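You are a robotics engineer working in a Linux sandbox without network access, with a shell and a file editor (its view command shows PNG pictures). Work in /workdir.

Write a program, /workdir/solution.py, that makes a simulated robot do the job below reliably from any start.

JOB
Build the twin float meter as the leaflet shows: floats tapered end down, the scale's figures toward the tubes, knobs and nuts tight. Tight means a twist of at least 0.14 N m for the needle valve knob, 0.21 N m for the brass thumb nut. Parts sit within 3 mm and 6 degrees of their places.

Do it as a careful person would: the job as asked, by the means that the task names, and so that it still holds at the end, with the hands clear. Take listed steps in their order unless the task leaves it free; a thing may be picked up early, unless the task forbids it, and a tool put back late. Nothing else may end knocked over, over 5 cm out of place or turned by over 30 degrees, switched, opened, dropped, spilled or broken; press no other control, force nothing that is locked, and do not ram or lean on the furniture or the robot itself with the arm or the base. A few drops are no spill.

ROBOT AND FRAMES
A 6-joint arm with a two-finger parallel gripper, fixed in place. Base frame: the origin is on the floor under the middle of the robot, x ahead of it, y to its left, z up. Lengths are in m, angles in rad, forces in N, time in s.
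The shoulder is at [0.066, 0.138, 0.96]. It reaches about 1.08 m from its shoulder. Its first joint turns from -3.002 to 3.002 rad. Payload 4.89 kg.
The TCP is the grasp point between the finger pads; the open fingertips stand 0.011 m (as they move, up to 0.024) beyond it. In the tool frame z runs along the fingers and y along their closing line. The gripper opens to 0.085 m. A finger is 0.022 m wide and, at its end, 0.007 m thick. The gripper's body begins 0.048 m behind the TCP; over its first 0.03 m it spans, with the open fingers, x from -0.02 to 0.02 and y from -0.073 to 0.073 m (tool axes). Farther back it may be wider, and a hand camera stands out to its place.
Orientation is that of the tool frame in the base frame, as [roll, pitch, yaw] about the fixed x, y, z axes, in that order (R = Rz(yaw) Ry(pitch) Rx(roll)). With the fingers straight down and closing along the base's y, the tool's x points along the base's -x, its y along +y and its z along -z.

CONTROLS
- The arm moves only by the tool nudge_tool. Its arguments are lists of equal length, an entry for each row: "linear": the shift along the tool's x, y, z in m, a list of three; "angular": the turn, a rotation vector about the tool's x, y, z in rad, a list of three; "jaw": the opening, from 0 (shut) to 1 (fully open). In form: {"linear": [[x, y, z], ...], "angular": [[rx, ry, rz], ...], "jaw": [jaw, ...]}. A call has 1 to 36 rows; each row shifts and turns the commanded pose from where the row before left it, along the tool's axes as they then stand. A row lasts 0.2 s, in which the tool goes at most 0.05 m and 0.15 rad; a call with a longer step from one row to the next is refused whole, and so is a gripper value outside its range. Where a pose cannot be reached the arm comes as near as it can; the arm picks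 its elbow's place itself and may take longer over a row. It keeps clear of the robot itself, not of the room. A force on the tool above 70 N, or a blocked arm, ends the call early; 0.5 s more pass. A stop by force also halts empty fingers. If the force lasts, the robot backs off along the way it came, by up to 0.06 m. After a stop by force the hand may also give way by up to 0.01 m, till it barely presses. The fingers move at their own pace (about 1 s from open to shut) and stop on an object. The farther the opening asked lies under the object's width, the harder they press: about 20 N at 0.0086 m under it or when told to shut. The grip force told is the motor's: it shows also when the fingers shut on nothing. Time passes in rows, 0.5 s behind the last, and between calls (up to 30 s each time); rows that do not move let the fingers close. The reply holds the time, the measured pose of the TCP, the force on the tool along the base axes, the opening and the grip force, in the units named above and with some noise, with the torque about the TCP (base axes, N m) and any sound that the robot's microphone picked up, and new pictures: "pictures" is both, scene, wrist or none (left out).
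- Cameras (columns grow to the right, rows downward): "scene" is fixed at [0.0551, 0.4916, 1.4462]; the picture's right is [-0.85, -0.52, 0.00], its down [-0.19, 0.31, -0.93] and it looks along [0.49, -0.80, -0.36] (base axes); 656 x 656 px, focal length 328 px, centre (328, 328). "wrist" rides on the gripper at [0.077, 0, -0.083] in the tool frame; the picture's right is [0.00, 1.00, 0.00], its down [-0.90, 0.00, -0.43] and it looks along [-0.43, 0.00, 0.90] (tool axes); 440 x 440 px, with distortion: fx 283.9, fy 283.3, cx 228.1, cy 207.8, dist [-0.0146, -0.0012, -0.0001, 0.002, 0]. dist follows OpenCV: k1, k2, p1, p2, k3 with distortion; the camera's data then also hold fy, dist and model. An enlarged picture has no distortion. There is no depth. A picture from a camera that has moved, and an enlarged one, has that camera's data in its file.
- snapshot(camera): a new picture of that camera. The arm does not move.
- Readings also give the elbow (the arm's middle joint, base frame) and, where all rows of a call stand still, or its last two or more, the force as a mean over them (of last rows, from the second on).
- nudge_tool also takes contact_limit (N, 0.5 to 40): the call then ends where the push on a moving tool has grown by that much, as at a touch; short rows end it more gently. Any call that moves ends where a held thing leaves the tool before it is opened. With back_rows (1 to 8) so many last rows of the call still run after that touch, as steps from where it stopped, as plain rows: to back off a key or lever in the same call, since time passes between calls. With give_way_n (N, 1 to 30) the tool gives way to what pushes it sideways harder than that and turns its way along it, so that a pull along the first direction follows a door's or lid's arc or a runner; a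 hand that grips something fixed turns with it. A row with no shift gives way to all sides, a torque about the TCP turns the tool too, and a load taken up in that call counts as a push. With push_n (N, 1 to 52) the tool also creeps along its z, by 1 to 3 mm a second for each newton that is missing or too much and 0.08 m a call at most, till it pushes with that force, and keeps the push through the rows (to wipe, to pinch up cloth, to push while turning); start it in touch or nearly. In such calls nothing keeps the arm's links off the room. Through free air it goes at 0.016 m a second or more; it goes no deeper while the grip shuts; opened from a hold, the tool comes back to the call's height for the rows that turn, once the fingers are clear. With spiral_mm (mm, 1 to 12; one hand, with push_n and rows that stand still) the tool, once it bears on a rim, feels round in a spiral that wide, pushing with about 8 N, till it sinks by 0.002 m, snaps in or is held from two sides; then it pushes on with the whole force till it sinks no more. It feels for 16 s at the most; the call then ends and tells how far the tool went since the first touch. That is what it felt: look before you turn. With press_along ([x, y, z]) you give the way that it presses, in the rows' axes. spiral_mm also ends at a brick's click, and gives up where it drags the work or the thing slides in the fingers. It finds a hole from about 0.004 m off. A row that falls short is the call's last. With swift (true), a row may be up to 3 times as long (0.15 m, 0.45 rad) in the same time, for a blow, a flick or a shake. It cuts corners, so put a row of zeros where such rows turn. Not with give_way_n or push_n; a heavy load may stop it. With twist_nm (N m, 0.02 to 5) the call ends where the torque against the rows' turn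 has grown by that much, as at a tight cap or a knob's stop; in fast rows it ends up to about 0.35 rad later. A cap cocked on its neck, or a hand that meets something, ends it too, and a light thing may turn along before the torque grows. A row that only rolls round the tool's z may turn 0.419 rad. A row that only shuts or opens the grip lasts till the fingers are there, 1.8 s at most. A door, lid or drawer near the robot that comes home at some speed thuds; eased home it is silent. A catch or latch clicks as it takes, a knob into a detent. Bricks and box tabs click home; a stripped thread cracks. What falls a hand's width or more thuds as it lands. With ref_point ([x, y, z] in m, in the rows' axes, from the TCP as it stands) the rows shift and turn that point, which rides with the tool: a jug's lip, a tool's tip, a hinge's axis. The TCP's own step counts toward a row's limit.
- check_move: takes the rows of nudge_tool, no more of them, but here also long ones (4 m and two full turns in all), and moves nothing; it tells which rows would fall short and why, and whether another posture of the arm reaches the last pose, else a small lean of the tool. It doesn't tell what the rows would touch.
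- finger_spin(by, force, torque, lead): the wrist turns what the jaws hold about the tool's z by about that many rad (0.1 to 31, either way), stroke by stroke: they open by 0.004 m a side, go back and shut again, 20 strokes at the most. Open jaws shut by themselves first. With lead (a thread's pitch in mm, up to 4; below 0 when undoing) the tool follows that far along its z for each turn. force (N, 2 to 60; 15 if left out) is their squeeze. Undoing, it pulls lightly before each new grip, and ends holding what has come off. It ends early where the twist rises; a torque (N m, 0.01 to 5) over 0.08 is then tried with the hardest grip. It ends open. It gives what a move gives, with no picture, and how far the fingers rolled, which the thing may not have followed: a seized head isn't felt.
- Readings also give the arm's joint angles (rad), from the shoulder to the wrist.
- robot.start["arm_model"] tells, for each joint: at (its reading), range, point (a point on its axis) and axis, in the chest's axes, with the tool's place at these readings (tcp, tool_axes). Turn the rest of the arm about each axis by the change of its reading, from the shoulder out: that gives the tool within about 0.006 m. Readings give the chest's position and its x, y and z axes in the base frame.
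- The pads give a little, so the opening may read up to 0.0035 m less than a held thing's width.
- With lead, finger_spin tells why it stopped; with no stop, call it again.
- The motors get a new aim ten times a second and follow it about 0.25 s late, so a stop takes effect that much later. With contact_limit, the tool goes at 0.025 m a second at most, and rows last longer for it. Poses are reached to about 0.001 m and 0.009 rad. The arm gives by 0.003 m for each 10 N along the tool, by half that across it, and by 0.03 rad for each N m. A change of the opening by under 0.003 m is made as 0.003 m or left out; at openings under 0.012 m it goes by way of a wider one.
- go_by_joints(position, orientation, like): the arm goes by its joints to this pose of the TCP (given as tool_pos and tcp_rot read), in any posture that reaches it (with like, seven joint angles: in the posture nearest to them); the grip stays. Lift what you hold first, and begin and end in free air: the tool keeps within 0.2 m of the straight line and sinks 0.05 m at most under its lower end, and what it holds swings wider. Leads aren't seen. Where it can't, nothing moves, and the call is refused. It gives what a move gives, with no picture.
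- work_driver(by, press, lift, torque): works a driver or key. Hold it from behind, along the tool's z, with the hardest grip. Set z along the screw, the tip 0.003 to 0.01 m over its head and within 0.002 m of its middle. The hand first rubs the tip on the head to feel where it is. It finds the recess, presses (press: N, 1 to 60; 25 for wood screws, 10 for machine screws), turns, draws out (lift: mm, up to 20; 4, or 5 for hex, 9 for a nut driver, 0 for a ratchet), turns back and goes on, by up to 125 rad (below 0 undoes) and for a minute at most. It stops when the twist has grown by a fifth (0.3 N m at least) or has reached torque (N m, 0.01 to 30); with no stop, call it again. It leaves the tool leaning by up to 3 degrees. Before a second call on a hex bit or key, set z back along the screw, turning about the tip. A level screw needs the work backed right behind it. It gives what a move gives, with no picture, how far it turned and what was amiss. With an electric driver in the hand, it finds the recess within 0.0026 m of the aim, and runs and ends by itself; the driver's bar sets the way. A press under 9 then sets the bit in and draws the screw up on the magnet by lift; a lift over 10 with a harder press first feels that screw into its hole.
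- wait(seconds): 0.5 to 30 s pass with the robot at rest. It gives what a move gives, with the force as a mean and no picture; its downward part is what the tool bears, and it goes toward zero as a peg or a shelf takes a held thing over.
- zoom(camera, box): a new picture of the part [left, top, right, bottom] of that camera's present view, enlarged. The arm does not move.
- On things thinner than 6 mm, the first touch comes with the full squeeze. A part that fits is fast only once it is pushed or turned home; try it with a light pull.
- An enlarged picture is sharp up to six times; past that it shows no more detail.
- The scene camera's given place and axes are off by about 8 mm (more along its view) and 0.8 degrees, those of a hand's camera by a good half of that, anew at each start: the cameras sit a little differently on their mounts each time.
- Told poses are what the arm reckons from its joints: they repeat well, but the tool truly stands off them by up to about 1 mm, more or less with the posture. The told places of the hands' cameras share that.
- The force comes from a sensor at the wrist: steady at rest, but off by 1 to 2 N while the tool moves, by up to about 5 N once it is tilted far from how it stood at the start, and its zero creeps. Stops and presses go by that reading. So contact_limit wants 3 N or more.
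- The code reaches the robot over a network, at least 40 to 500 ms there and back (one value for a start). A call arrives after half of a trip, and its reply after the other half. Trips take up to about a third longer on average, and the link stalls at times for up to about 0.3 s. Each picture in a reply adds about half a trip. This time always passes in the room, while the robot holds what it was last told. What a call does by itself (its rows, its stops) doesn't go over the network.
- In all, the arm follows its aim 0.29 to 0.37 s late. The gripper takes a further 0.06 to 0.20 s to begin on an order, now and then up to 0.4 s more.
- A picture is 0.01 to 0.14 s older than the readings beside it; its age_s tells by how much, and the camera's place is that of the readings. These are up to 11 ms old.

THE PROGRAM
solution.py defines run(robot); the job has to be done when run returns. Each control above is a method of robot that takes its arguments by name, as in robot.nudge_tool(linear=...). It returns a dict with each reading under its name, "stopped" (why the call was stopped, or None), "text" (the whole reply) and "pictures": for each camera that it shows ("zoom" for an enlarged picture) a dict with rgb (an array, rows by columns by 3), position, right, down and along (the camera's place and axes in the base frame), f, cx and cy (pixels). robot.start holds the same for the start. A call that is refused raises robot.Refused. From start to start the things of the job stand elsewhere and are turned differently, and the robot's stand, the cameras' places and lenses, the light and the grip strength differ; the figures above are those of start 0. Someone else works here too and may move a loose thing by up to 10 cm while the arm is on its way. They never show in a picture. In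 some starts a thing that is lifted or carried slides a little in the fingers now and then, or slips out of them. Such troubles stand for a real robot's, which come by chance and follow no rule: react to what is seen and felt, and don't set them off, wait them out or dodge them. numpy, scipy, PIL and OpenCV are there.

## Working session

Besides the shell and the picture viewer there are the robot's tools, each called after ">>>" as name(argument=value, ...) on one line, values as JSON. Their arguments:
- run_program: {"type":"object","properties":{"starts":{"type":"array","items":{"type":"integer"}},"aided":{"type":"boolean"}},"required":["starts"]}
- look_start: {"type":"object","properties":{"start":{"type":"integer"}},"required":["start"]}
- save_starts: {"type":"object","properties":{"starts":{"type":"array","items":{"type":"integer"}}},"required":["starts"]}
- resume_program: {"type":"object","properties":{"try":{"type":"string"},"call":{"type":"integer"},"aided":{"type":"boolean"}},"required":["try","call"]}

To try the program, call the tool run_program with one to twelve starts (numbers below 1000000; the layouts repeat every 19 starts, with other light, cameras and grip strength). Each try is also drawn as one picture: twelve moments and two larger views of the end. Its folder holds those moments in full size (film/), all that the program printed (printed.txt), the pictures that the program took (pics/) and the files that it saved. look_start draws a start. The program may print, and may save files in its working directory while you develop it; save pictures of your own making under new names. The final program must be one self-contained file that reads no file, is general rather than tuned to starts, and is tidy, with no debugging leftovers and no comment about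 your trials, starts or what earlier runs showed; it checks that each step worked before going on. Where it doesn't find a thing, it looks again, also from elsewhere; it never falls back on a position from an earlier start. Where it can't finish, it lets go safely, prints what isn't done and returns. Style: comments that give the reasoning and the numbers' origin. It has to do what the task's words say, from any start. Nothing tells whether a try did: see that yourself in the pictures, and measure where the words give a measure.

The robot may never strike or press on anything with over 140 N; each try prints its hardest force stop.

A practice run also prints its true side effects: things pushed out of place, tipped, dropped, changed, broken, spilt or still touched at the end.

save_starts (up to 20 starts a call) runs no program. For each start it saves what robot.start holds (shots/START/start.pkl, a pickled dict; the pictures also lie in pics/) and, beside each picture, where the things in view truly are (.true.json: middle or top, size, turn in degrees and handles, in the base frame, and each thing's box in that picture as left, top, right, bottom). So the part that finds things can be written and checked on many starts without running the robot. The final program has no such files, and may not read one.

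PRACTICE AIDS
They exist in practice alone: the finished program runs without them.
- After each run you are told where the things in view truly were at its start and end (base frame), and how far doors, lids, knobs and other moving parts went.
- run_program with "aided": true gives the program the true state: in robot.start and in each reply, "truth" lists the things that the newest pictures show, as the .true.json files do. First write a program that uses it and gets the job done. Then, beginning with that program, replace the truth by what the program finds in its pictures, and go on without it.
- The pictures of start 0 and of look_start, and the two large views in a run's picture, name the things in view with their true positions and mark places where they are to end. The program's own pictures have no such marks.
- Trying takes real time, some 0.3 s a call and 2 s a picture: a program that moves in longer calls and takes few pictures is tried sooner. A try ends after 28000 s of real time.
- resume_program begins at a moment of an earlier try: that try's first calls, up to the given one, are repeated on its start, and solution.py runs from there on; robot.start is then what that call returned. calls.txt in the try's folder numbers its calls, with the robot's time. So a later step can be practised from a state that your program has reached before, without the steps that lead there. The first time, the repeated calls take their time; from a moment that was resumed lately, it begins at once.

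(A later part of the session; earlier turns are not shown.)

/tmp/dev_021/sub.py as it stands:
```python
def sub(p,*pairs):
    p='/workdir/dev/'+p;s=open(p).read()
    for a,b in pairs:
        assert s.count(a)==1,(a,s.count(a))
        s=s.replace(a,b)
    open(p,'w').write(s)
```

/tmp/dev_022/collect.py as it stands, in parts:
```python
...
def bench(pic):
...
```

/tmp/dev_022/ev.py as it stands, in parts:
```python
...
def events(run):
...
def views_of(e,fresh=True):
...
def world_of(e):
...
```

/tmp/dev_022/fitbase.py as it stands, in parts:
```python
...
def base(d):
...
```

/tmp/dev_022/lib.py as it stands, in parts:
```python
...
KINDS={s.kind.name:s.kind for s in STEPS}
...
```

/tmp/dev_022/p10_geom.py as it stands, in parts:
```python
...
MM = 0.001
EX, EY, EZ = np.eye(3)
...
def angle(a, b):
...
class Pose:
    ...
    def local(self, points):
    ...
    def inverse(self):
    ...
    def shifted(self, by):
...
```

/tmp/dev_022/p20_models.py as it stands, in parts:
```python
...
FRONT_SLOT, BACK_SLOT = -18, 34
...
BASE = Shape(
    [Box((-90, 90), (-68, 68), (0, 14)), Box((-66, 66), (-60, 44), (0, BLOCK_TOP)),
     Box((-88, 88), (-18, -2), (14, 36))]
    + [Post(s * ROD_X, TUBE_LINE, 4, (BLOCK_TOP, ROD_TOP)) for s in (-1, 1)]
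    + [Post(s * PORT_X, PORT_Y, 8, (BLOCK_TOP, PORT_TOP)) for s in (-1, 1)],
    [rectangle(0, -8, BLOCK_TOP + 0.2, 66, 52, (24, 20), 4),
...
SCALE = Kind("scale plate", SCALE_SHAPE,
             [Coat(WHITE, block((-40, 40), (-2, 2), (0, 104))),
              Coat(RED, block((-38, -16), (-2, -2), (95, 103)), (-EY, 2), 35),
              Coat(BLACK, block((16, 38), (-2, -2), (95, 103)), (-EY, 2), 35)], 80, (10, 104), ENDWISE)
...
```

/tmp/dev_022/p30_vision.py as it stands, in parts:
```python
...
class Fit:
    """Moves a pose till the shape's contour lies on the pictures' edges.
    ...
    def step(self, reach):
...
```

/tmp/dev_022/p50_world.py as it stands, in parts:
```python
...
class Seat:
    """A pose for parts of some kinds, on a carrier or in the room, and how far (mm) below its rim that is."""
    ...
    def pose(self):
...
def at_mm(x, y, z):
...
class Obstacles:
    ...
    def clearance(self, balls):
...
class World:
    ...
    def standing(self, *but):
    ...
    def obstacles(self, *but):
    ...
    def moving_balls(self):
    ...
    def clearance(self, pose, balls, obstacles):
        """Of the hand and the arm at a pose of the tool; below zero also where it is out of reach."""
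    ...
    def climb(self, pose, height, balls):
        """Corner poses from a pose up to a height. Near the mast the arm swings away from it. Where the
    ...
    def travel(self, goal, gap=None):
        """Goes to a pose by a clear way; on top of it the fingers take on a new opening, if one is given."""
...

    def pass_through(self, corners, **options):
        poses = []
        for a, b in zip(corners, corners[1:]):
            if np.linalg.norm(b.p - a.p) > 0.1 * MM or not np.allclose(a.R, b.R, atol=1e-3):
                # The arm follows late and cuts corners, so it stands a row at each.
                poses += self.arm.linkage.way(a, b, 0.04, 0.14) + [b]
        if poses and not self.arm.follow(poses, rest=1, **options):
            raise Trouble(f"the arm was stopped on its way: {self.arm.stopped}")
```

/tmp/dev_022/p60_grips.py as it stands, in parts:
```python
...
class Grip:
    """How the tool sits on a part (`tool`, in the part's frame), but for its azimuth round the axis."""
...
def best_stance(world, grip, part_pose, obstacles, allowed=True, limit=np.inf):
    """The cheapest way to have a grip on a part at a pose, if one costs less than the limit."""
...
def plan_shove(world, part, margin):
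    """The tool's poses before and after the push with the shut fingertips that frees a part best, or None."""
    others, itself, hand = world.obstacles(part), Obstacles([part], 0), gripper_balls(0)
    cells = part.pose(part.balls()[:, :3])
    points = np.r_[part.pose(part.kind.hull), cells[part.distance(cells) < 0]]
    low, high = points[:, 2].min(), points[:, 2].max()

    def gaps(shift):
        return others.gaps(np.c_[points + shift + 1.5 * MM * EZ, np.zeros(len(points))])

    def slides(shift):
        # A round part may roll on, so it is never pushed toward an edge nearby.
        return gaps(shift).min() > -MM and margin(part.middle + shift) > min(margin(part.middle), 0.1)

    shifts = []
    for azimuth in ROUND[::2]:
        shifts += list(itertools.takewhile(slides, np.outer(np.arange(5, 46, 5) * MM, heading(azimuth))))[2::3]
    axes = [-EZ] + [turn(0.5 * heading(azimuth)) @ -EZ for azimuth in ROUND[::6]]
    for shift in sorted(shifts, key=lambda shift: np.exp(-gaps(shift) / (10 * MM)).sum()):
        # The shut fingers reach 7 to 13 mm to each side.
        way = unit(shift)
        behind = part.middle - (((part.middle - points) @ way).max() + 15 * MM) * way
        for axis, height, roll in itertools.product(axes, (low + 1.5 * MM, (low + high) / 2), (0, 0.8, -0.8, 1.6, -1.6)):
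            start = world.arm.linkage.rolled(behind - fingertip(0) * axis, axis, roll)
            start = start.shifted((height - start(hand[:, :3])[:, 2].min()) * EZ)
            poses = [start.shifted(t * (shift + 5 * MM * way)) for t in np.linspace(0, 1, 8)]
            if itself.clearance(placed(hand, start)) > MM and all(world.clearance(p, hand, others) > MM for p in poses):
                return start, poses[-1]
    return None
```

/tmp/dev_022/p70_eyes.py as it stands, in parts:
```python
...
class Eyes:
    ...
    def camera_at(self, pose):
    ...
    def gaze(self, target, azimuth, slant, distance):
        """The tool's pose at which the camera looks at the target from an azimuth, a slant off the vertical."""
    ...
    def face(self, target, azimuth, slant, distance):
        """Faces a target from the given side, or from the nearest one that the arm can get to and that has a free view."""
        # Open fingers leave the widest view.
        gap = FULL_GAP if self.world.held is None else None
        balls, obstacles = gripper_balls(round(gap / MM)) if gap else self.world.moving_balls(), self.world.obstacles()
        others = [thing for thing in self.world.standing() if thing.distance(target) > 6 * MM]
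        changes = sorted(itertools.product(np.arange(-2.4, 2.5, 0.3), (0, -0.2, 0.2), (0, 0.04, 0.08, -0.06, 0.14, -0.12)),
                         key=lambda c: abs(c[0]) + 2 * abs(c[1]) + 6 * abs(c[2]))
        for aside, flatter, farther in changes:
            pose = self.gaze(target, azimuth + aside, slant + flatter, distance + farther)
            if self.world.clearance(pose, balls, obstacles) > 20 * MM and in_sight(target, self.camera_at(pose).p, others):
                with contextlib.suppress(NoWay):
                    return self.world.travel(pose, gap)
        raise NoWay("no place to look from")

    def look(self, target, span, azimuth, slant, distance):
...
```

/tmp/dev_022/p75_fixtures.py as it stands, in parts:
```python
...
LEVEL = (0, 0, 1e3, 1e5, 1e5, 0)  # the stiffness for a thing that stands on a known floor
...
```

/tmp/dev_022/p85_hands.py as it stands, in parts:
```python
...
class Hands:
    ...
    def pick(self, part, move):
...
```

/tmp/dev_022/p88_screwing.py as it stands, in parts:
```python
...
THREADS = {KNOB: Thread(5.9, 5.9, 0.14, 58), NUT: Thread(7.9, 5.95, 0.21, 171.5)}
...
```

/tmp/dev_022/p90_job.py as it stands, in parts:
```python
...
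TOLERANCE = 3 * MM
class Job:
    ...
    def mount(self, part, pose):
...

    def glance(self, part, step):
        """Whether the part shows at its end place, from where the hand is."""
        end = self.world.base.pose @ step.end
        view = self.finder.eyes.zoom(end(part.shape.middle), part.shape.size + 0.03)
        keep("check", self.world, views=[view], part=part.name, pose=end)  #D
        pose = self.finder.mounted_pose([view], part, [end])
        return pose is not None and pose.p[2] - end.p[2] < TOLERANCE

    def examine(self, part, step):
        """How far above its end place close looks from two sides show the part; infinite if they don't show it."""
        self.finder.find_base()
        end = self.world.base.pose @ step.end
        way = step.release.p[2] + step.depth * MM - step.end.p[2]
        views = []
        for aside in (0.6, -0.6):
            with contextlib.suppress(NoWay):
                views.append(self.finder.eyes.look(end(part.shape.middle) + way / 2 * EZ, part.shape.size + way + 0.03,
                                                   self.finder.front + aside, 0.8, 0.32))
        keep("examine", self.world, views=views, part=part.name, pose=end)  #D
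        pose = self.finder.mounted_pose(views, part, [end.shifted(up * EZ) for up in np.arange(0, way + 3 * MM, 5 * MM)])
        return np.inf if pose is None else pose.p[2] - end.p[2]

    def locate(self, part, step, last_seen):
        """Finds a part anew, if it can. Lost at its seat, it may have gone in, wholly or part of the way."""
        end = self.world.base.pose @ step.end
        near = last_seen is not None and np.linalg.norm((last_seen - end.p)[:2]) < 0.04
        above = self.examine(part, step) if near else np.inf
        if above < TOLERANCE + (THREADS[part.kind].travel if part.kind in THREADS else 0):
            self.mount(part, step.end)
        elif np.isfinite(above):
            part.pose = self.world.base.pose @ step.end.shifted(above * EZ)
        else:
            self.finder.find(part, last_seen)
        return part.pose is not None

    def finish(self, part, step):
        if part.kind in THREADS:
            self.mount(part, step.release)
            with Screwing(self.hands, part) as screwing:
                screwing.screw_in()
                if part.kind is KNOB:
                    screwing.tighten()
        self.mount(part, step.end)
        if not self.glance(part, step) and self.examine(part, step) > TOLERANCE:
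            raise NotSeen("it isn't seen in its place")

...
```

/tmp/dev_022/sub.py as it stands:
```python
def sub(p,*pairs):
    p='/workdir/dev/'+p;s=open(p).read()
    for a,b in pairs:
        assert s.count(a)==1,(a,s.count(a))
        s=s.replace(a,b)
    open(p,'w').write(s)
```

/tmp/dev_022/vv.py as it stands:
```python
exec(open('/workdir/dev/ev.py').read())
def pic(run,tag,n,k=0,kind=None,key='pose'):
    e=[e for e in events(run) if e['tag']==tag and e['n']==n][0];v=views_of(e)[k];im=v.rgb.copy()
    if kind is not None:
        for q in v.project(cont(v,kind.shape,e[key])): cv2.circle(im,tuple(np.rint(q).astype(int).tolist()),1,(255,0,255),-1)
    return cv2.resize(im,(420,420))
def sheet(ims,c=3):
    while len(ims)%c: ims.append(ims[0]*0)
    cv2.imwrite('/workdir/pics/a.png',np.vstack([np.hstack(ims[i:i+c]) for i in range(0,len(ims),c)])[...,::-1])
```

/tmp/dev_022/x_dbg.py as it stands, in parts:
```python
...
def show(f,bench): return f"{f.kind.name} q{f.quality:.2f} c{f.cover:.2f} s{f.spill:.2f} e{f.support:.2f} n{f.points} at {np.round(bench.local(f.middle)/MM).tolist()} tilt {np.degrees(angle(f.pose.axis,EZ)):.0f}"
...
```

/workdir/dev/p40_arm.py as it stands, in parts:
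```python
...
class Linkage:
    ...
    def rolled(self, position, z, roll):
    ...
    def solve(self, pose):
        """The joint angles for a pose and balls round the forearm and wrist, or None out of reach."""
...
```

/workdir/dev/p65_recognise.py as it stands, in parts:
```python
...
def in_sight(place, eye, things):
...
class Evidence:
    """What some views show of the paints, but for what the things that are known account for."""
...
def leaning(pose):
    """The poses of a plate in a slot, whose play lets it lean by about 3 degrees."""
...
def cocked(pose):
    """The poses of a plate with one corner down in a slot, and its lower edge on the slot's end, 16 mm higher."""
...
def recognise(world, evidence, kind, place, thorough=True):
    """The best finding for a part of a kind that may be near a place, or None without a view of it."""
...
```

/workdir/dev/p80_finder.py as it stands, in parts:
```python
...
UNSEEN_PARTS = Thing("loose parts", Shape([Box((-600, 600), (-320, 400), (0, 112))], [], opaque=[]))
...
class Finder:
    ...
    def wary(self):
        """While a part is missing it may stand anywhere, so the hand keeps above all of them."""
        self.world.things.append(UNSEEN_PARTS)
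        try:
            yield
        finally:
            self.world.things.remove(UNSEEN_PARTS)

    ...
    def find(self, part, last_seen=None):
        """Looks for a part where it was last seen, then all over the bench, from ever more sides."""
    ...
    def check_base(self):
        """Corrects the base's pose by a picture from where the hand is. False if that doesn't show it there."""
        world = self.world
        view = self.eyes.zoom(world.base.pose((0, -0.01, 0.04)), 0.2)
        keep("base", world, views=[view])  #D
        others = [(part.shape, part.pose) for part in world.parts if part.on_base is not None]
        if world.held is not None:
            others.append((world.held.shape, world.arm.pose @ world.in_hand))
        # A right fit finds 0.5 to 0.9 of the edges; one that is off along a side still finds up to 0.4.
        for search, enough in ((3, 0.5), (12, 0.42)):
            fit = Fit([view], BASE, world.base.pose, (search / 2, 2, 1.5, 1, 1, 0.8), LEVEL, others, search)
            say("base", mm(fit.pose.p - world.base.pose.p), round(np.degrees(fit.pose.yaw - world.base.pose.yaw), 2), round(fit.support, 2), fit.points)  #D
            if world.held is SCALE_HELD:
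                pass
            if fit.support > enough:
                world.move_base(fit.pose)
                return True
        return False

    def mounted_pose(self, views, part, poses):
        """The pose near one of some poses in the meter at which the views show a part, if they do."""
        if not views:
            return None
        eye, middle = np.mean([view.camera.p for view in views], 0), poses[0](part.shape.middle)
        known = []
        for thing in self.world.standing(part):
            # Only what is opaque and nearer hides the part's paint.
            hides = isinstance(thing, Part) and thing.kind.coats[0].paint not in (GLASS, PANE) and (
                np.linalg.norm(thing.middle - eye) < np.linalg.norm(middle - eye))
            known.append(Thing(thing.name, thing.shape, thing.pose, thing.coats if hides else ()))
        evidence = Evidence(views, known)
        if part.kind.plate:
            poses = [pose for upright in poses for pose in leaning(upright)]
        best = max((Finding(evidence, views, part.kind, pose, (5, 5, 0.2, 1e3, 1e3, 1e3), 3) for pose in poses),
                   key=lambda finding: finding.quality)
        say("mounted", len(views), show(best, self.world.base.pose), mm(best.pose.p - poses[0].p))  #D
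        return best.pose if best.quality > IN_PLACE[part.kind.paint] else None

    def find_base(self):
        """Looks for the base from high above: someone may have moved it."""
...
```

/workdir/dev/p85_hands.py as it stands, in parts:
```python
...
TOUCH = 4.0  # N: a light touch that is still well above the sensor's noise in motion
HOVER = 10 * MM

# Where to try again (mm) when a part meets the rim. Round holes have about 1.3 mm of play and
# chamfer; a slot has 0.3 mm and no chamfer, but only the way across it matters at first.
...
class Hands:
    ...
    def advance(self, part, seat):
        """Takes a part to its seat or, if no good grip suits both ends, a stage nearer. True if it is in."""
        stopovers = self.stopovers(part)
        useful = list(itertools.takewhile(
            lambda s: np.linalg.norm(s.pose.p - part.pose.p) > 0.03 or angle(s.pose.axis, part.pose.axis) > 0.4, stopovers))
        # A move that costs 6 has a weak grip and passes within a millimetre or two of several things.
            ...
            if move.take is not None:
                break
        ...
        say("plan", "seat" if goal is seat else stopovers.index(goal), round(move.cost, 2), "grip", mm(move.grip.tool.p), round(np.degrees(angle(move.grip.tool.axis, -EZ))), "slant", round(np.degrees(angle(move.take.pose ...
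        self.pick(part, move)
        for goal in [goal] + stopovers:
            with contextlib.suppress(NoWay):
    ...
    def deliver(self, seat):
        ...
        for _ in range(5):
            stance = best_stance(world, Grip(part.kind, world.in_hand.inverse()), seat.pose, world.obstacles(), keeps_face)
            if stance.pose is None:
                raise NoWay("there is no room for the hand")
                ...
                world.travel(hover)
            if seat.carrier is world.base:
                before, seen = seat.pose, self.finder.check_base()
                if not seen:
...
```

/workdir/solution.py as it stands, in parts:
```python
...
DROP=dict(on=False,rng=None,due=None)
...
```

```bash
cd /workdir && for s in 96 102; do grep -E "=====| base \[" runs/021_start$s/log.txt | cut -c1-90 | awk '{ if ($3=="=====") printf "\n%s %s %s:", $4,$5,$6; else printf " [%s %s %s|%s %s]", $4,$5,$7,$(NF-1),$NF}'; echo; done; cat dev/p88_screwing.py
```

```text
 [meter base 0.6]|0 0]
needle valve knob: [[0.0, -0.2, 0.04|0.73 110] [[-0.1, 0.3, 0.13|0.76 155]
needle valve knob: [[-0.1, 0.0, -0.11|0.76 79] [[-0.2, -0.0, 0.13|0.86 126]
wide tube bush: [[-0.1, -0.4, -0.03|0.92 106]
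narrow tube bush: [[0.3, 0.3, 0.02|0.82 113]
wide sight tube: [[0.4, -0.0, 0.06|0.83 189]
narrow sight tube: [[-0.7, 0.3, -0.14|0.78 197]
wide float : [[0.4, -0.4, 0.13|0.75 195]
narrow float : [[-0.4, 0.2, -0.12|0.77 206]
wide float stop: [[0.0, -0.1, 0.08|0.8 164]
narrow float stop: [[0.5, -0.1, -0.04|0.74 141]
scale plate : [[-0.2, -0.0, 0.01|0.73 152]
splash guard : [[-0.0, 0.3, -0.02|0.88 147]
head block : [[0.2, 0.0, -0.04|0.94 43]
brass thumb nut: [[-0.2, -0.5, 0.03|0.95 64] [[0.4, 0.3, 0.1|0.73 49]
brass thumb nut: [[-0.8, 0.1, -0.1|0.87 117] [[0.1, -0.1, 0.01|0.88 77] [[0.1, -0.2, 0.03|0.84 84] [[0.1, 0.1, 0.01|0.92 39] [[0.0, 0.0, -0.02|0.85 90] [[-0.0, -0.1, 0.03|0.77 49] [[-0.0, 0.0, -0.03|0.85 106] [float meter [0.3,|0.924] 0]
 [meter base -0.3]|0 0]
needle valve knob: [[0.1, 0.5, 0.02|0.8 155] [[-0.1, -0.6, 0.05|0.74 161]
needle valve knob: [[-0.2, 0.2, -0.05|0.71 96] [[0.0, 0.3, -0.06|0.8 141]
wide tube bush: [[-0.4, -0.2, 0.01|0.86 125]
narrow tube bush: [[0.6, -0.0, -0.02|0.85 119]
wide sight tube: [[-0.5, 0.1, 0.02|0.77 164]
narrow sight tube: [[0.1, 0.1, -0.03|0.83 204]
wide float : [[-0.1, -0.3, 0.03|0.72 144]
narrow float : [[0.2, 0.2, -0.01|0.74 213]
wide float stop: [[0.1, -0.2, -0.02|0.77 159]
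narrow float stop: [[-0.2, 0.2, 0.05|0.79 167]
scale plate : [[0.4, -0.5, -0.05|0.7 131]
splash guard : [[-0.3, 0.4, 0.04|0.85 147]
head block : [[-0.1, 0.0, -0.0|0.93 39]
brass thumb nut: [[0.4, -0.3, 0.03|0.8 84] [[0.3, 0.3, -0.05|0.83 50]
brass thumb nut: [[-0.8, -0.2, 0.02|0.89 93] [[0.2, 0.4, -0.05|0.89 94] [[0.2, -0.4, 0.03|0.85 89] [[0.3, 0.2, 0.02|0.94 48] [[-0.4, -0.2, -0.06|0.86 116] [[0.5, 0.2, 0.01|0.88 48] [[-0.6, -0.1, 0.02|0.88 117]


# ------------------------------------------------------------------ screwing

class Thread:
    """How far (mm) a part goes down, in how many turns it is seated, and the twist (N m) that is tight.
    `tips` is a height of the fingertips over the bench at which the pads cover it all the way."""

    def __init__(self, travel, turns, twist, tips):
        self.travel, self.turning, self.twist, self.tips = travel * MM, 2 * np.pi * turns, twist, tips * MM


THREADS = {KNOB: Thread(5.9, 5.9, 0.14, 58), NUT: Thread(7.9, 5.95, 0.21, 171.5)}


class Screwing:
    """Turns a knob or a nut, in strokes as wide as the room beside the rods allows."""
    ROLL = 0.41  # rad a row, just under the arm's limit
    STEP = 0.2  # rad between two readings of the twist, which grows by 0.1 N m in that once a part is seated
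    SIDE_STIFFNESS = 5000  # N/m, of the hand across its axis

    def __init__(self, hands, part):
        self.hands, self.world, self.arm, self.part = hands, hands.world, hands.arm, part
        self.thread, self.width = THREADS[part.kind], part.kind.width
        self.gap = self.width + 8 * MM
        self.low, self.high = self.window()
        self.rest_force, self.rest_twist = np.zeros(3), 0.0

    def stance(self, roll):
        height = self.world.bench_height + self.thread.tips + fingertip(self.width)
        return self.arm.linkage.rolled(np.r_[self.part.pose.p[:2], height], -EZ, roll)

    def window(self):
        """The widest range of the last joint, up to 2.4 rad, in which the hand keeps 3 mm clear."""
        balls = swept_balls(round(self.gap / MM), round(self.width / MM))
        obstacles, rolls = self.world.obstacles(self.part), np.arange(-2.9, 2.91, 0.04)
        runs = [list(run) for clear, run in itertools.groupby(
            rolls, lambda roll: self.world.clearance(self.stance(roll), balls, obstacles) > 3 * MM) if clear]
        runs = [run for run in runs if run[-1] - run[0] > self.STEP]
        if not runs:
            raise NoWay("there is no room to turn it")
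        run = max(runs, key=lambda run: min(run[-1] - run[0], 2.4) - 0.03 * abs(np.mean(run)))
        half = min(run[-1] - run[0], 2.4) / 2
        middle = np.clip(0, run[0] + half, run[-1] - half)
        return middle - half, middle + half

    def __enter__(self):
        """Brings the open fingers down round the part."""
        world, arm, finder = self.world, self.arm, self.hands.finder
        world.travel(self.stance(self.low).shifted(STANDOFF * EZ), self.gap)
        if not finder.check_base():
            finder.find_base()
            world.travel(self.stance(self.low).shifted(STANDOFF * EZ), self.gap)
        say("window", round(self.low, 2), round(self.high, 2))  #D
        self.hands.reach_down(self.stance(self.low))
        self.rest_force, self.rest_twist = arm.force, arm.torque[2]
        arm.set_gap(0)
        return self

    def __exit__(self, *trouble):
        if self.world.held is None:
            self.arm.set_gap(max(self.gap, self.arm.gap + 4 * MM))
            self.arm.rise(STANDOFF)

    def rolling(self, by, gap):
        count = int(abs(by) / self.ROLL) + 1
        return [(STILL, by / count * EZ, gap)] * count

    def regrip(self, back):
        """Rows that open, go back and shut. They also yield to the side force of the last grip:
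        the base is loose, and about 10 N would drag it."""
        side = (self.arm.force - self.rest_force) * [1, 1, 0]
        centring = (np.linalg.norm(side) > 1.5) * 0.6 * side / self.SIDE_STIFFNESS @ self.arm.aim.R
        return ([(STILL, STILL, self.gap), (centring, STILL, self.gap)] + self.rolling(-back, self.gap)
                + [(STILL, STILL, self.gap), (STILL, STILL, 0)])

    def turn_by(self, stroke, count=1):
        """Some strokes in one call, with a new grip wherever the window ends. Gives the twist after them."""
        rows, roll = [], self.arm.linkage.roll(self.arm.aim)
        for k in range(count):
            if roll + stroke > self.high + 0.02:
                rows += [(shift * (k == 0), spin, gap) for shift, spin, gap in self.regrip(roll - self.low)]
                roll = self.low
            rows += self.rolling(stroke, 0) + [(STILL, STILL, 0)] * 2
            roll += stroke
        free = self.arm.send(rows)
        self.part.turning += count * stroke
        say("stroke", round(self.part.turning / 2 / np.pi, 2), "twist", round(self.arm.torque[2] - self.rest_twist, 2), (self.arm.stopped or "")[:70], self.arm.force.round(1), self.arm.torque.round(2), mm(self.arm.gap), self.arm.reply["grip_force"], round(self.arm.linkage.roll(self.arm.pose), 2), mm(self.arm.pose.p - self.part.pose.p), heard(self.arm))  #D
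        if not free:
            raise Trouble(f"a stroke was stopped: {self.arm.stopped}")
        if not self.hands.holds(self.part):
            raise Trouble("it isn't between the fingers")
        return self.arm.torque[2] - self.rest_twist

    def run_down(self, turning):
        """Full strokes up to a total turning. False if the twist rises first."""
        sweep, most = self.high - self.low, 1
        while turning - self.part.turning > self.STEP:
            stroke = min(sweep, turning - self.part.turning)
            if self.turn_by(stroke, min(most, int((turning - self.part.turning) / stroke))) > 0.1:
                return False
            most = self.arm.ROWS // (6 + 2 * len(self.rolling(sweep, 0)))
        return True

    def has_caught(self):
        """A light pull tells whether the thread holds."""
        held = self.arm.aim
        self.arm.line(held.shifted(3 * MM * EZ), 0.001, contact_limit=TOUCH - 1)
        caught = self.arm.pose.p[2] - held.p[2] < 2 * MM
        say("pull", caught, bool(self.arm.stopped), mm(self.arm.pose.p - held.p), self.arm.force.round(1))  #D
        self.arm.line(held, 0.002)
        return caught

    def screw_in(self):
        """Runs the part down to a quarter of a turn short of its seat."""
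        if self.run_down(np.pi) and not self.has_caught():
            self.world.held, self.world.in_hand = self.part, self.arm.pose.inverse() @ self.part.pose
            raise Trouble("its thread didn't catch")
        self.run_down(self.thread.turning - 0.5 * np.pi)  #FULL

    def wring(self, goal):
        """Turns on in steps till the twist reaches a goal, or the pads slip. Gives the highest twist read.

        The arm's own stop by torque would come late, and so overtighten with a strong grip.
        """
        highest, twist, stalled = 0.0, 0.0, 0
        for _ in range(60):
            # The steps get shorter toward the goal, as the twist may then grow five times as fast.
            twist = self.turn_by(np.clip(2 * (goal - twist) + 0.04, 0.06, self.STEP))
            stalled = stalled + 1 if 0.1 < highest > twist - 0.015 else 0
            highest = max(highest, twist)
            if highest >= goal or stalled == 6:
                break
        return highest

    def bears(self, twist):
        """Whether a quick stroke meets a twist. After its stop the arm turns back a little."""
        self.arm.send(self.regrip(self.arm.linkage.roll(self.arm.aim) - self.low) + [(STILL, STILL, 0)] * 2)
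        growth = max(twist - (self.arm.torque[2] - self.rest_twist), 0.02)
        free = self.arm.send(self.rolling(self.high - self.low, 0), twist_nm=growth)
        self.arm.settle()
        return not free

    def tighten(self):
        """Aims well above the twist that is asked for. A weak grip slips before that, but its pads
        pass on more in quick strokes than at rest, and each of those takes the part a little farther."""
        twist = self.wring(1.35 * self.thread.twist)
        say("TIGHT", self.part.name, round(twist, 2))  #D
        if twist >= 1.25 * self.thread.twist:
            return
        for _ in range(3 if twist > 0.1 else 0):
            self.turn_by(self.high - self.low, 3)
            tight = self.bears(self.thread.twist + 0.02)
            say("BEARS", tight)  #D
            # Two more strokes make up for the way back.
            self.turn_by(self.high - self.low, 2)
            if tight:
                return
        if twist < self.thread.twist:
            raise Trouble(f"its twist came to {twist:.2f} N m only")
```

```bash
cd /workdir && cat > /tmp/e.py <<'EOF'
exec(open('/workdir/dev/sub.py').read())
sub('p80_finder.py',('''            if world.held is SCALE_HELD:
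                pass
''',''))
EOF
python3 /tmp/e.py; cat > /tmp/a.py <<'EOF'
exec(open('/workdir/dev/vv.py').read())
ims=[]
for run,ns in (('022_start127',(240,242,302)),('022_start114',range(323,332)),('022_start122',range(417,426))):
  for e in events(run):
    if e['tag']=='base' and e['n'] in ns:
        w=world_of(e);v=views_of(e)[0]
        others=[(w.held.shape,e['tool']@e['in_hand'])]
        fit=Fit([v],BASE,w.base.pose,(1.5,2,1.5,1,1,0.8),LEVEL,others,3)
        print(run,e['n'],fit.points,round(fit.support,2),np.round((fit.pose.p-w.base.pose.p)/MM,1),e['in_hand'].R[2,2].round(2))
        ims.append(cv2.resize(v.rgb,(420,420)))
sheet(ims[:6])
EOF
OMP_NUM_THREADS=1 python3 /tmp/a.py
```

```text
022_start127 240 180 0.44 [ 2.2 -1.7  0. ] -0.17
022_start127 242 1 0.0 [0. 0. 0.] -0.17
022_start127 302 190 0.45 [ 2.  -2.1  0. ] -0.18
022_start114 330 185 0.54 [ 1.2 -1.5  0. ] -0.18
022_start122 424 56 0.77 [-0.  -0.9  0. ] -0.17
```

View /workdir/pics/a.png

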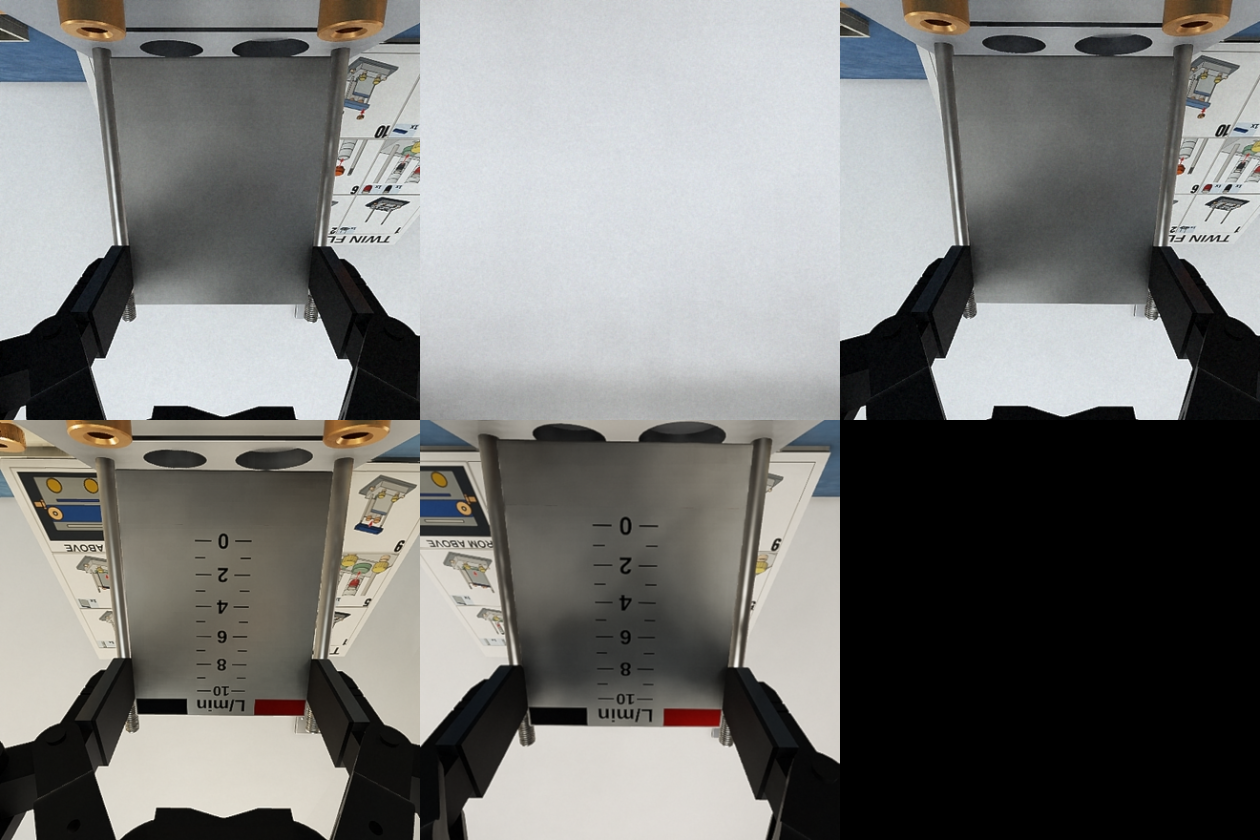

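```bash
cd /workdir && cat > /tmp/e.py <<'EOF'
exec(open('/workdir/dev/sub.py').read())
sub('p85_hands.py',
('''HOVER = 10 * MM
''','''HOVER = 10 * MM
LEVEL_HAND = 1.1  # rad off the vertical, beyond which the camera tells little of where the base stands
'''),
('''        self.pick(part, move)
        for goal in [goal]''','''        if goal.carrier is self.world.base and angle(move.grip.tool.axis, -EZ) > LEVEL_HAND - 0.2:
            self.finder.find_base()
        self.pick(part, move)
        for goal in [goal]'''),
('''            stance = best_stance(world, Grip(part.kind, world.in_hand.inverse()), seat.pose, world.obstacles(), keeps_face)
''','''            # On the bare bench the fingertips may touch first; the part then drops the last bit.
            place = seat.pose.shifted(2 * MM * EZ) if seat.depth == 0 else seat.pose
            stance = best_stance(world, Grip(part.kind, world.in_hand.inverse()), place, world.obstacles(), keeps_face)
'''),
('''            if seat.carrier is world.base:
                before, seen''','''            if seat.carrier is world.base and angle(hover.axis, -EZ) < LEVEL_HAND:
                before, seen'''))
sub('p60_grips.py',
('''        behind = part.middle - (((part.middle - points) @ way).max() + 15 * MM) * way
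''','''        in_line = points[np.abs((points - part.middle) @ np.cross(EZ, way)) < 14 * MM]
        behind = part.middle - (((part.middle - in_line) @ way).max() + 15 * MM) * way
'''))
sub('p80_finder.py',
('''            poses = [pose for upright in poses for pose in leaning(upright)]
''','''            poses = [pose for upright in poses for pose in leaning(upright)] + cocked(poses[0])
'''))
sub('p90_job.py',
('''        pose = self.finder.mounted_pose([view], part, [end])
        return pose is not None and pose.p[2] - end.p[2] < TOLERANCE
''','''        return self.finder.mounted_pose([view], part, [end])
'''),
('''    def glance(self, part, step):
        """Whether the part shows at its end place, from where the hand is."""
''','''    def is_down(self, pose, step, slack=0.0):
        return pose is not None and self.world.base.pose.local(pose.p)[2] - step.end.p[2] < TOLERANCE + slack

    def glance(self, part, step):
        """The pose in which the part shows at its end place, from where the hand is, if it does."""
'''),
('''        """How far above its end place close looks from two sides show the part; infinite if they don't show it."""
''','''        """The pose at or above its end place in which close looks from two sides show the part, if they do."""
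'''),
('''        pose = self.finder.mounted_pose(views, part, [end.shifted(up * EZ) for up in np.arange(0, way + 3 * MM, 5 * MM)])
        return np.inf if pose is None else pose.p[2] - end.p[2]
''','''        return self.finder.mounted_pose(views, part, [end.shifted(up * EZ) for up in np.arange(0, way + 3 * MM, 5 * MM)])
'''),
('''        above = self.examine(part, step) if near else np.inf
        if above < TOLERANCE + (THREADS[part.kind].travel if part.kind in THREADS else 0):
            self.mount(part, step.end)
        elif np.isfinite(above):
            part.pose = self.world.base.pose @ step.end.shifted(above * EZ)
        else:
            self.finder.find(part, last_seen)
''','''        part.pose = self.examine(part, step) if near else None
        if self.is_down(part.pose, step, THREADS[part.kind].travel if part.kind in THREADS else 0):
            self.mount(part, step.end)
        elif part.pose is None:
            self.finder.find(part, last_seen)
'''),
('''        if not self.glance(part, step) and self.examine(part, step) > TOLERANCE:
''','''        if not any(self.is_down(look(part, step), step) for look in (self.glance, self.examine)):
'''))
EOF
python3 /tmp/e.py; cat dev/lib.py; cat > /tmp/a.py <<'EOF'
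exec(open('/workdir/dev/vv.py').read())
import time
for run,ns in (('022_start126',(150,)),('022_start114',range(405,425)),('022_start127',range(704,766))):
  for e in events(run):
    if e['tag']=='inspect' and e['n'] in ns and ('scale plate' in e['kinds'] or 'splash guard' in e['kinds']):
        w=world_of(e);V=views_of(e);w.attitude=w.base.pose.R
        w.holders.append(Seat([SCALE], at_mm(0, FRONT_SLOT, 24), w.base, 16))
        t=time.time();f=recognise(w,Evidence(V,w.standing()),KINDS[e['kinds'][0]],e['place'])
        print(run,e['n'],np.round(w.base.pose.local(e['place'])/MM),show(f,w.base.pose),round(time.time()-t,1))
EOF
OMP_NUM_THREADS=1 python3 /tmp/a.py
```

```text
import glob,pickle,sys,time
for _p in sorted(glob.glob('/workdir/dev/p[0-9][0-9]_*.py')): exec(compile(open(_p).read(),_p,'exec'))
exec(open('/workdir/dev/x_dbg.py').read())
exec(open('/workdir/dev/data.py').read())
KINDS={s.kind.name:s.kind for s in STEPS}
def say(*a): print(*a)
def keep(*a,**k): pass
022_start126 150 [233.  73.  48.] scale plate q1.47 c0.90 s0.00 e0.58 n169 at [231.0, 73.0, 63.0] tilt 13 3.3
022_start114 411 [  0. -18.  76.] scale plate q1.11 c0.57 s0.00 e0.54 n85 at [0.0, -18.0, 76.0] tilt 0 2.0
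022_start114 413 [ 3. -8. 76.] scale plate q1.45 c0.89 s0.00 e0.55 n243 at [0.0, -18.0, 76.0] tilt 0 4.9
022_start127 709 [222.  20.  48.] splash guard q1.12 c0.84 s0.03 e0.32 n182 at [187.0, 22.0, 61.0] tilt 11 3.7
022_start127 713 [187.  22.  61.] splash guard q1.20 c0.89 s0.02 e0.33 n206 at [203.0, 26.0, 60.0] tilt 29 3.3
022_start127 715 [199.   5.  65.] splash guard q0.34 c0.25 s0.00 e0.09 n182 at [207.0, 7.0, 6.0] tilt 90 4.4
022_start127 749 [186.  51.  23.] splash guard q1.02 c0.71 s0.04 e0.36 n140 at [195.0, -0.0, 52.0] tilt 77 3.7
022_start127 753 [198.   2.  46.] splash guard q0.81 c0.85 s0.20 e0.16 n132 at [158.0, 50.0, 18.0] tilt 85 3.7
022_start127 755 [160.  56.  23.] splash guard q1.11 c0.89 s0.03 e0.25 n298 at [181.0, 32.0, 59.0] tilt 8 5.6
022_start127 759 [212.  54.  22.] splash guard q1.12 c0.91 s0.03 e0.24 n222 at [214.0, 32.0, 60.0] tilt 33 3.3
022_start127 763 [209.   4.  64.] splash guard q1.07 c0.85 s0.08 e0.30 n210 at [182.0, 29.0, 62.0] tilt 8 3.9
022_start127 765 [183.  23.  59.] splash guard q1.42 c0.93 s0.00 e0.48 n349 at [187.0, 25.0, 64.0] tilt 14 5.5
```

```bash
cd /workdir && ls -la runs/022_start118 runs/021_start99 | head -30; tail -n 8 runs/022_start118/log.txt | cut -c1-200; tail -n 8 runs/021_start99/log.txt | cut -c1-200; tail -3 runs/022_start118/calls.txt; free -g; for d in runs/017_start{4,6,10,12}; do tail -n 2 $d/log.txt | cut -c1-200; done
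```

```text
runs/021_start99:
total 248
drwxr-xr-x  4 agent agent   4096 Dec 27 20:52 .
drwxr-xr-x 76 agent agent   4096 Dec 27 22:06 ..
drwxr-xr-x  2 agent agent   4096 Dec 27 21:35 .link
-rw-r--r--  1 agent agent  73998 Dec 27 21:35 events.pkl
-rw-r--r--  1 agent agent   6290 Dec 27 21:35 log.txt
drwxr-xr-x  2 agent agent   4096 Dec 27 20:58 pics
-rw-r--r--  1 agent agent      0 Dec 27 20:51 printed.txt
-rw-r--r--  1 agent agent 145922 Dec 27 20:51 solution.py

runs/022_start118:
total 252
drwxr-xr-x  4 agent agent   4096 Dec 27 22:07 .
drwxr-xr-x 76 agent agent   4096 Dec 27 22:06 ..
drwxr-xr-x  2 agent agent   4096 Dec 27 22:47 .link
-rw-r--r--  1 agent agent  79026 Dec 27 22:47 events.pkl
-rw-r--r--  1 agent agent   6305 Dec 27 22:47 log.txt
drwxr-xr-x  2 agent agent   4096 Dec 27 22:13 pics
-rw-r--r--  1 agent agent      0 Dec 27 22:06 printed.txt
-rw-r--r--  1 agent agent 147182 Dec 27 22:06 solution.py
   300  121 shove [-19.9, 1.7, 0.0] [-0.7, 0.0, 0.1] [-0.4 -2.4  0.1]
   302  122 guesses narrow float 10 []
   302  122 guesses narrow float 50 []
   302  122 guesses narrow float 10 []
   302  122 guesses narrow float 50 []
   302  122 FOUND None true [([-241.0, -6.0, 10.0], 89), ([-104.0, 40.0, 11.0], 90)]
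   302  122 ===== scale plate 0
   302  122 plan seat 0.25 grip [0.0, 0.0, 90.0] 10 slant 10
   288  119 shove [-19.9, 1.7, 0.0] [0.3, 0.7, -0.3] [-0.5 -1.9  0. ]
   291  120 guesses narrow float 10 []
   291  120 guesses narrow float 50 []
   291  120 guesses narrow float 10 []
   291  120 guesses narrow float 50 []
   291  120 FOUND None true [([-257.0, 13.0, 10.0], 89), ([-103.0, 40.0, 11.0], 90)]
   291  120 ===== scale plate 0
   291  120 plan seat 0.25 grip [0.0, 0.0, 90.0] 10 slant 10
               total        used        free      shared  buff/cache   available
Mem:               3           0           3           0           0           3
Swap:              0           0           0
   101   62 inspect 2 ['wide tube bush q0.92 c0.69 s0.00 e0.24 n407 at [-267.0, -8.0, 13.0] tilt 0', 'narrow tube bush q1.86 c0.98 s0.00 e0.88 n360 at [-266.0, -11.0, 13.0] tilt 0']
   101   62 guesses wide float stop 10 [(np.float64(1.54), [-0.362, -0.201, 0.01]), (np.float64(0.97), [-0.101, 0.041, 0.015]), (np.float64(0.92), [-0.102, 0.038, 0.01]), (np.float64(0.74), [-0.104, 0
   142   72 inspect 3 ['scale plate q0.58 c0.00 s0.00 e0.58 n243 at [250.0, 33.0, 56.0] tilt 0']
   142   72 guesses splash guard 10 [(np.float64(1.33), [0.251, 0.033, 0.056]), (np.float64(0.99), [0.257, -0.033, 0.012]), (np.float64(0.92), [0.282, 0.036, 0.056]), (np.float64(0.56), [0.292, -0.029
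    87   54 inspect 2 ['splash guard q1.41 c0.73 s0.00 e0.68 n167 at [269.0, 15.0, 56.0] tilt 0', 'head block q0.61 c0.00 s0.00 e0.62 n105 at [281.0, -80.0, 15.0] tilt 2']
    87   54 guesses wide tube bush 10 [(np.float64(1.55), [-0.26, -0.186, 0.013]), (np.float64(1.55), [-0.26, -0.186, 0.013]), (np.float64(1.49), [-0.275, -0.033, 0.013]), (np.float64(1.48), [-0.275, 
   117   66 inspect 2 ['wide float stop q1.81 c0.95 s0.00 e0.86 n237 at [-286.0, -200.0, 10.0] tilt 0', 'narrow float stop q0.75 c0.99 s0.49 e0.25 n231 at [-286.0, -197.0, 11.0] tilt 15']
   127   70 inspect 2 ['wide float stop q0.91 c0.63 s0.00 e0.29 n301 at [-197.0, 68.0, 17.0] tilt 30', 'narrow float stop q1.72 c0.90 s0.00 e0.82 n209 at [-194.0, 71.0, 14.0] tilt 0']tail: cannot open 'runs/022_start118/calls.txt' for reading: No such file or directory
```

```bash
cd /workdir && cat > /tmp/e.py <<'EOF'
exec(open('/workdir/dev/sub.py').read())
sub('p50_world.py',
('''    def pass_through(self, corners, **options):''','''    def withdraw(self, height):
        """Lifts the hand till its lowest point is a height above the bench."""
        pose, balls = self.arm.aim, self.moving_balls()
        lift = self.bench_height + height - pose(balls[:, :3])[:, 2].min()
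        if lift > 0:
            with contextlib.suppress(NoWay):
                self.travel(self.climb(pose, pose.p[2] + lift, balls)[-1])

    def pass_through(self, corners, **options):'''))
sub('p80_finder.py',
('''        self.world.things.append(UNSEEN_PARTS)
''','''        self.world.withdraw(UNSEEN_PARTS.shape.high[2] + 20 * MM)
        self.world.things.append(UNSEEN_PARTS)
'''))
sub('p70_eyes.py',
('''        for aside, flatter, farther in changes:
            pose = self.gaze(target, azimuth + aside, slant + flatter, distance + farther)
            if self.world.clearance(pose, balls, obstacles) > 20 * MM and in_sight(target, self.camera_at(pose).p, others):
                with contextlib.suppress(NoWay):
                    return self.world.travel(pose, gap)
''','''        poses = (self.gaze(target, azimuth + aside, slant + flatter, distance + farther) for aside, flatter, farther in changes)
        free = (pose for pose in poses
                if self.world.clearance(pose, balls, obstacles) > 20 * MM and in_sight(target, self.camera_at(pose).p, others))
        for pose in itertools.islice(free, 8):
            with contextlib.suppress(NoWay):
                return self.world.travel(pose, gap)
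'''))
EOF
python3 /tmp/e.py; cat > /tmp/a.py <<'EOF'
exec(open('/workdir/dev/vv.py').read())
import time
for run in ('022_start118','021_start99'):
    e=[e for e in events(run) if e['tag']=='survey'][-1];w=world_of(e)
    UNSEEN_PARTS.pose=w.base.pose
    print(run,np.round(w.base.pose.local(w.arm.aim.p)/MM),np.degrees(angle(w.arm.aim.axis,-EZ)),w.arm.linkage.solve(w.arm.aim) and w.arm.linkage.solve(w.arm.aim)[0].round(2))
    def follow(poses,**k):
        if poses: w.arm.aim=w.arm.pose=poses[-1]
        print('follow',len(poses),np.round(w.base.pose.local(w.arm.aim.p)/MM));return True
    w.arm.follow=follow
    goal=w.arm.linkage.rolled(w.base.pose((0,-0.1,0.3)),-EZ,0)
    w.things.append(UNSEEN_PARTS);t=time.time()
    try: w.travel(goal)
    except NoWay as x: print('NoWay',time.time()-t)
    w.things.remove(UNSEEN_PARTS);w.withdraw(0.132);w.things.append(UNSEEN_PARTS);t=time.time()
    try: w.travel(goal)
    except NoWay as x: print('NoWay',time.time()-t)
EOF
OMP_NUM_THREADS=1 python3 /tmp/a.py
```

```text
022_start118 [-262.   56.   82.] 28.588028802276607 [-0.31  1.37  0.27  1.8   2.05 -0.78]
NoWay 0.27343058586120605
follow 3 [-262.   55.  158.]
follow 11 [   0. -100.  300.]
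021_start99 [-262.   56.   82.] 28.54470672377627 [-0.31  1.37  0.28  1.81  2.04 -0.78]
NoWay 0.2642099857330322
follow 3 [-262.   55.  158.]
follow 11 [   0. -100.  300.]
```

```bash
cd /workdir && python3 dev/build.py && python3 -c "import ast;ast.parse(open('solution.py').read())" && cat dev/build.py && grep -c "DROP" solution.py
```

```text
2732 lines
# build.py final | build.py [extras]
import sys,glob,re
src=''.join(open(p).read() for p in sorted(glob.glob('/workdir/dev/p[0-9][0-9]_*.py')))
if sys.argv[1:]==['final']:
    src=''.join(l for l in src.splitlines(True) if not l.rstrip().endswith('#D')).replace('  #FULL','')
else: src+=''.join('\n\n'+open(e).read() for e in ['/workdir/dev/x_dbg.py']+sys.argv[1:])
open('/workdir/solution.py','w').write(src)
compile(src,'solution.py','exec');print(len(src.splitlines()),'lines')
0
```

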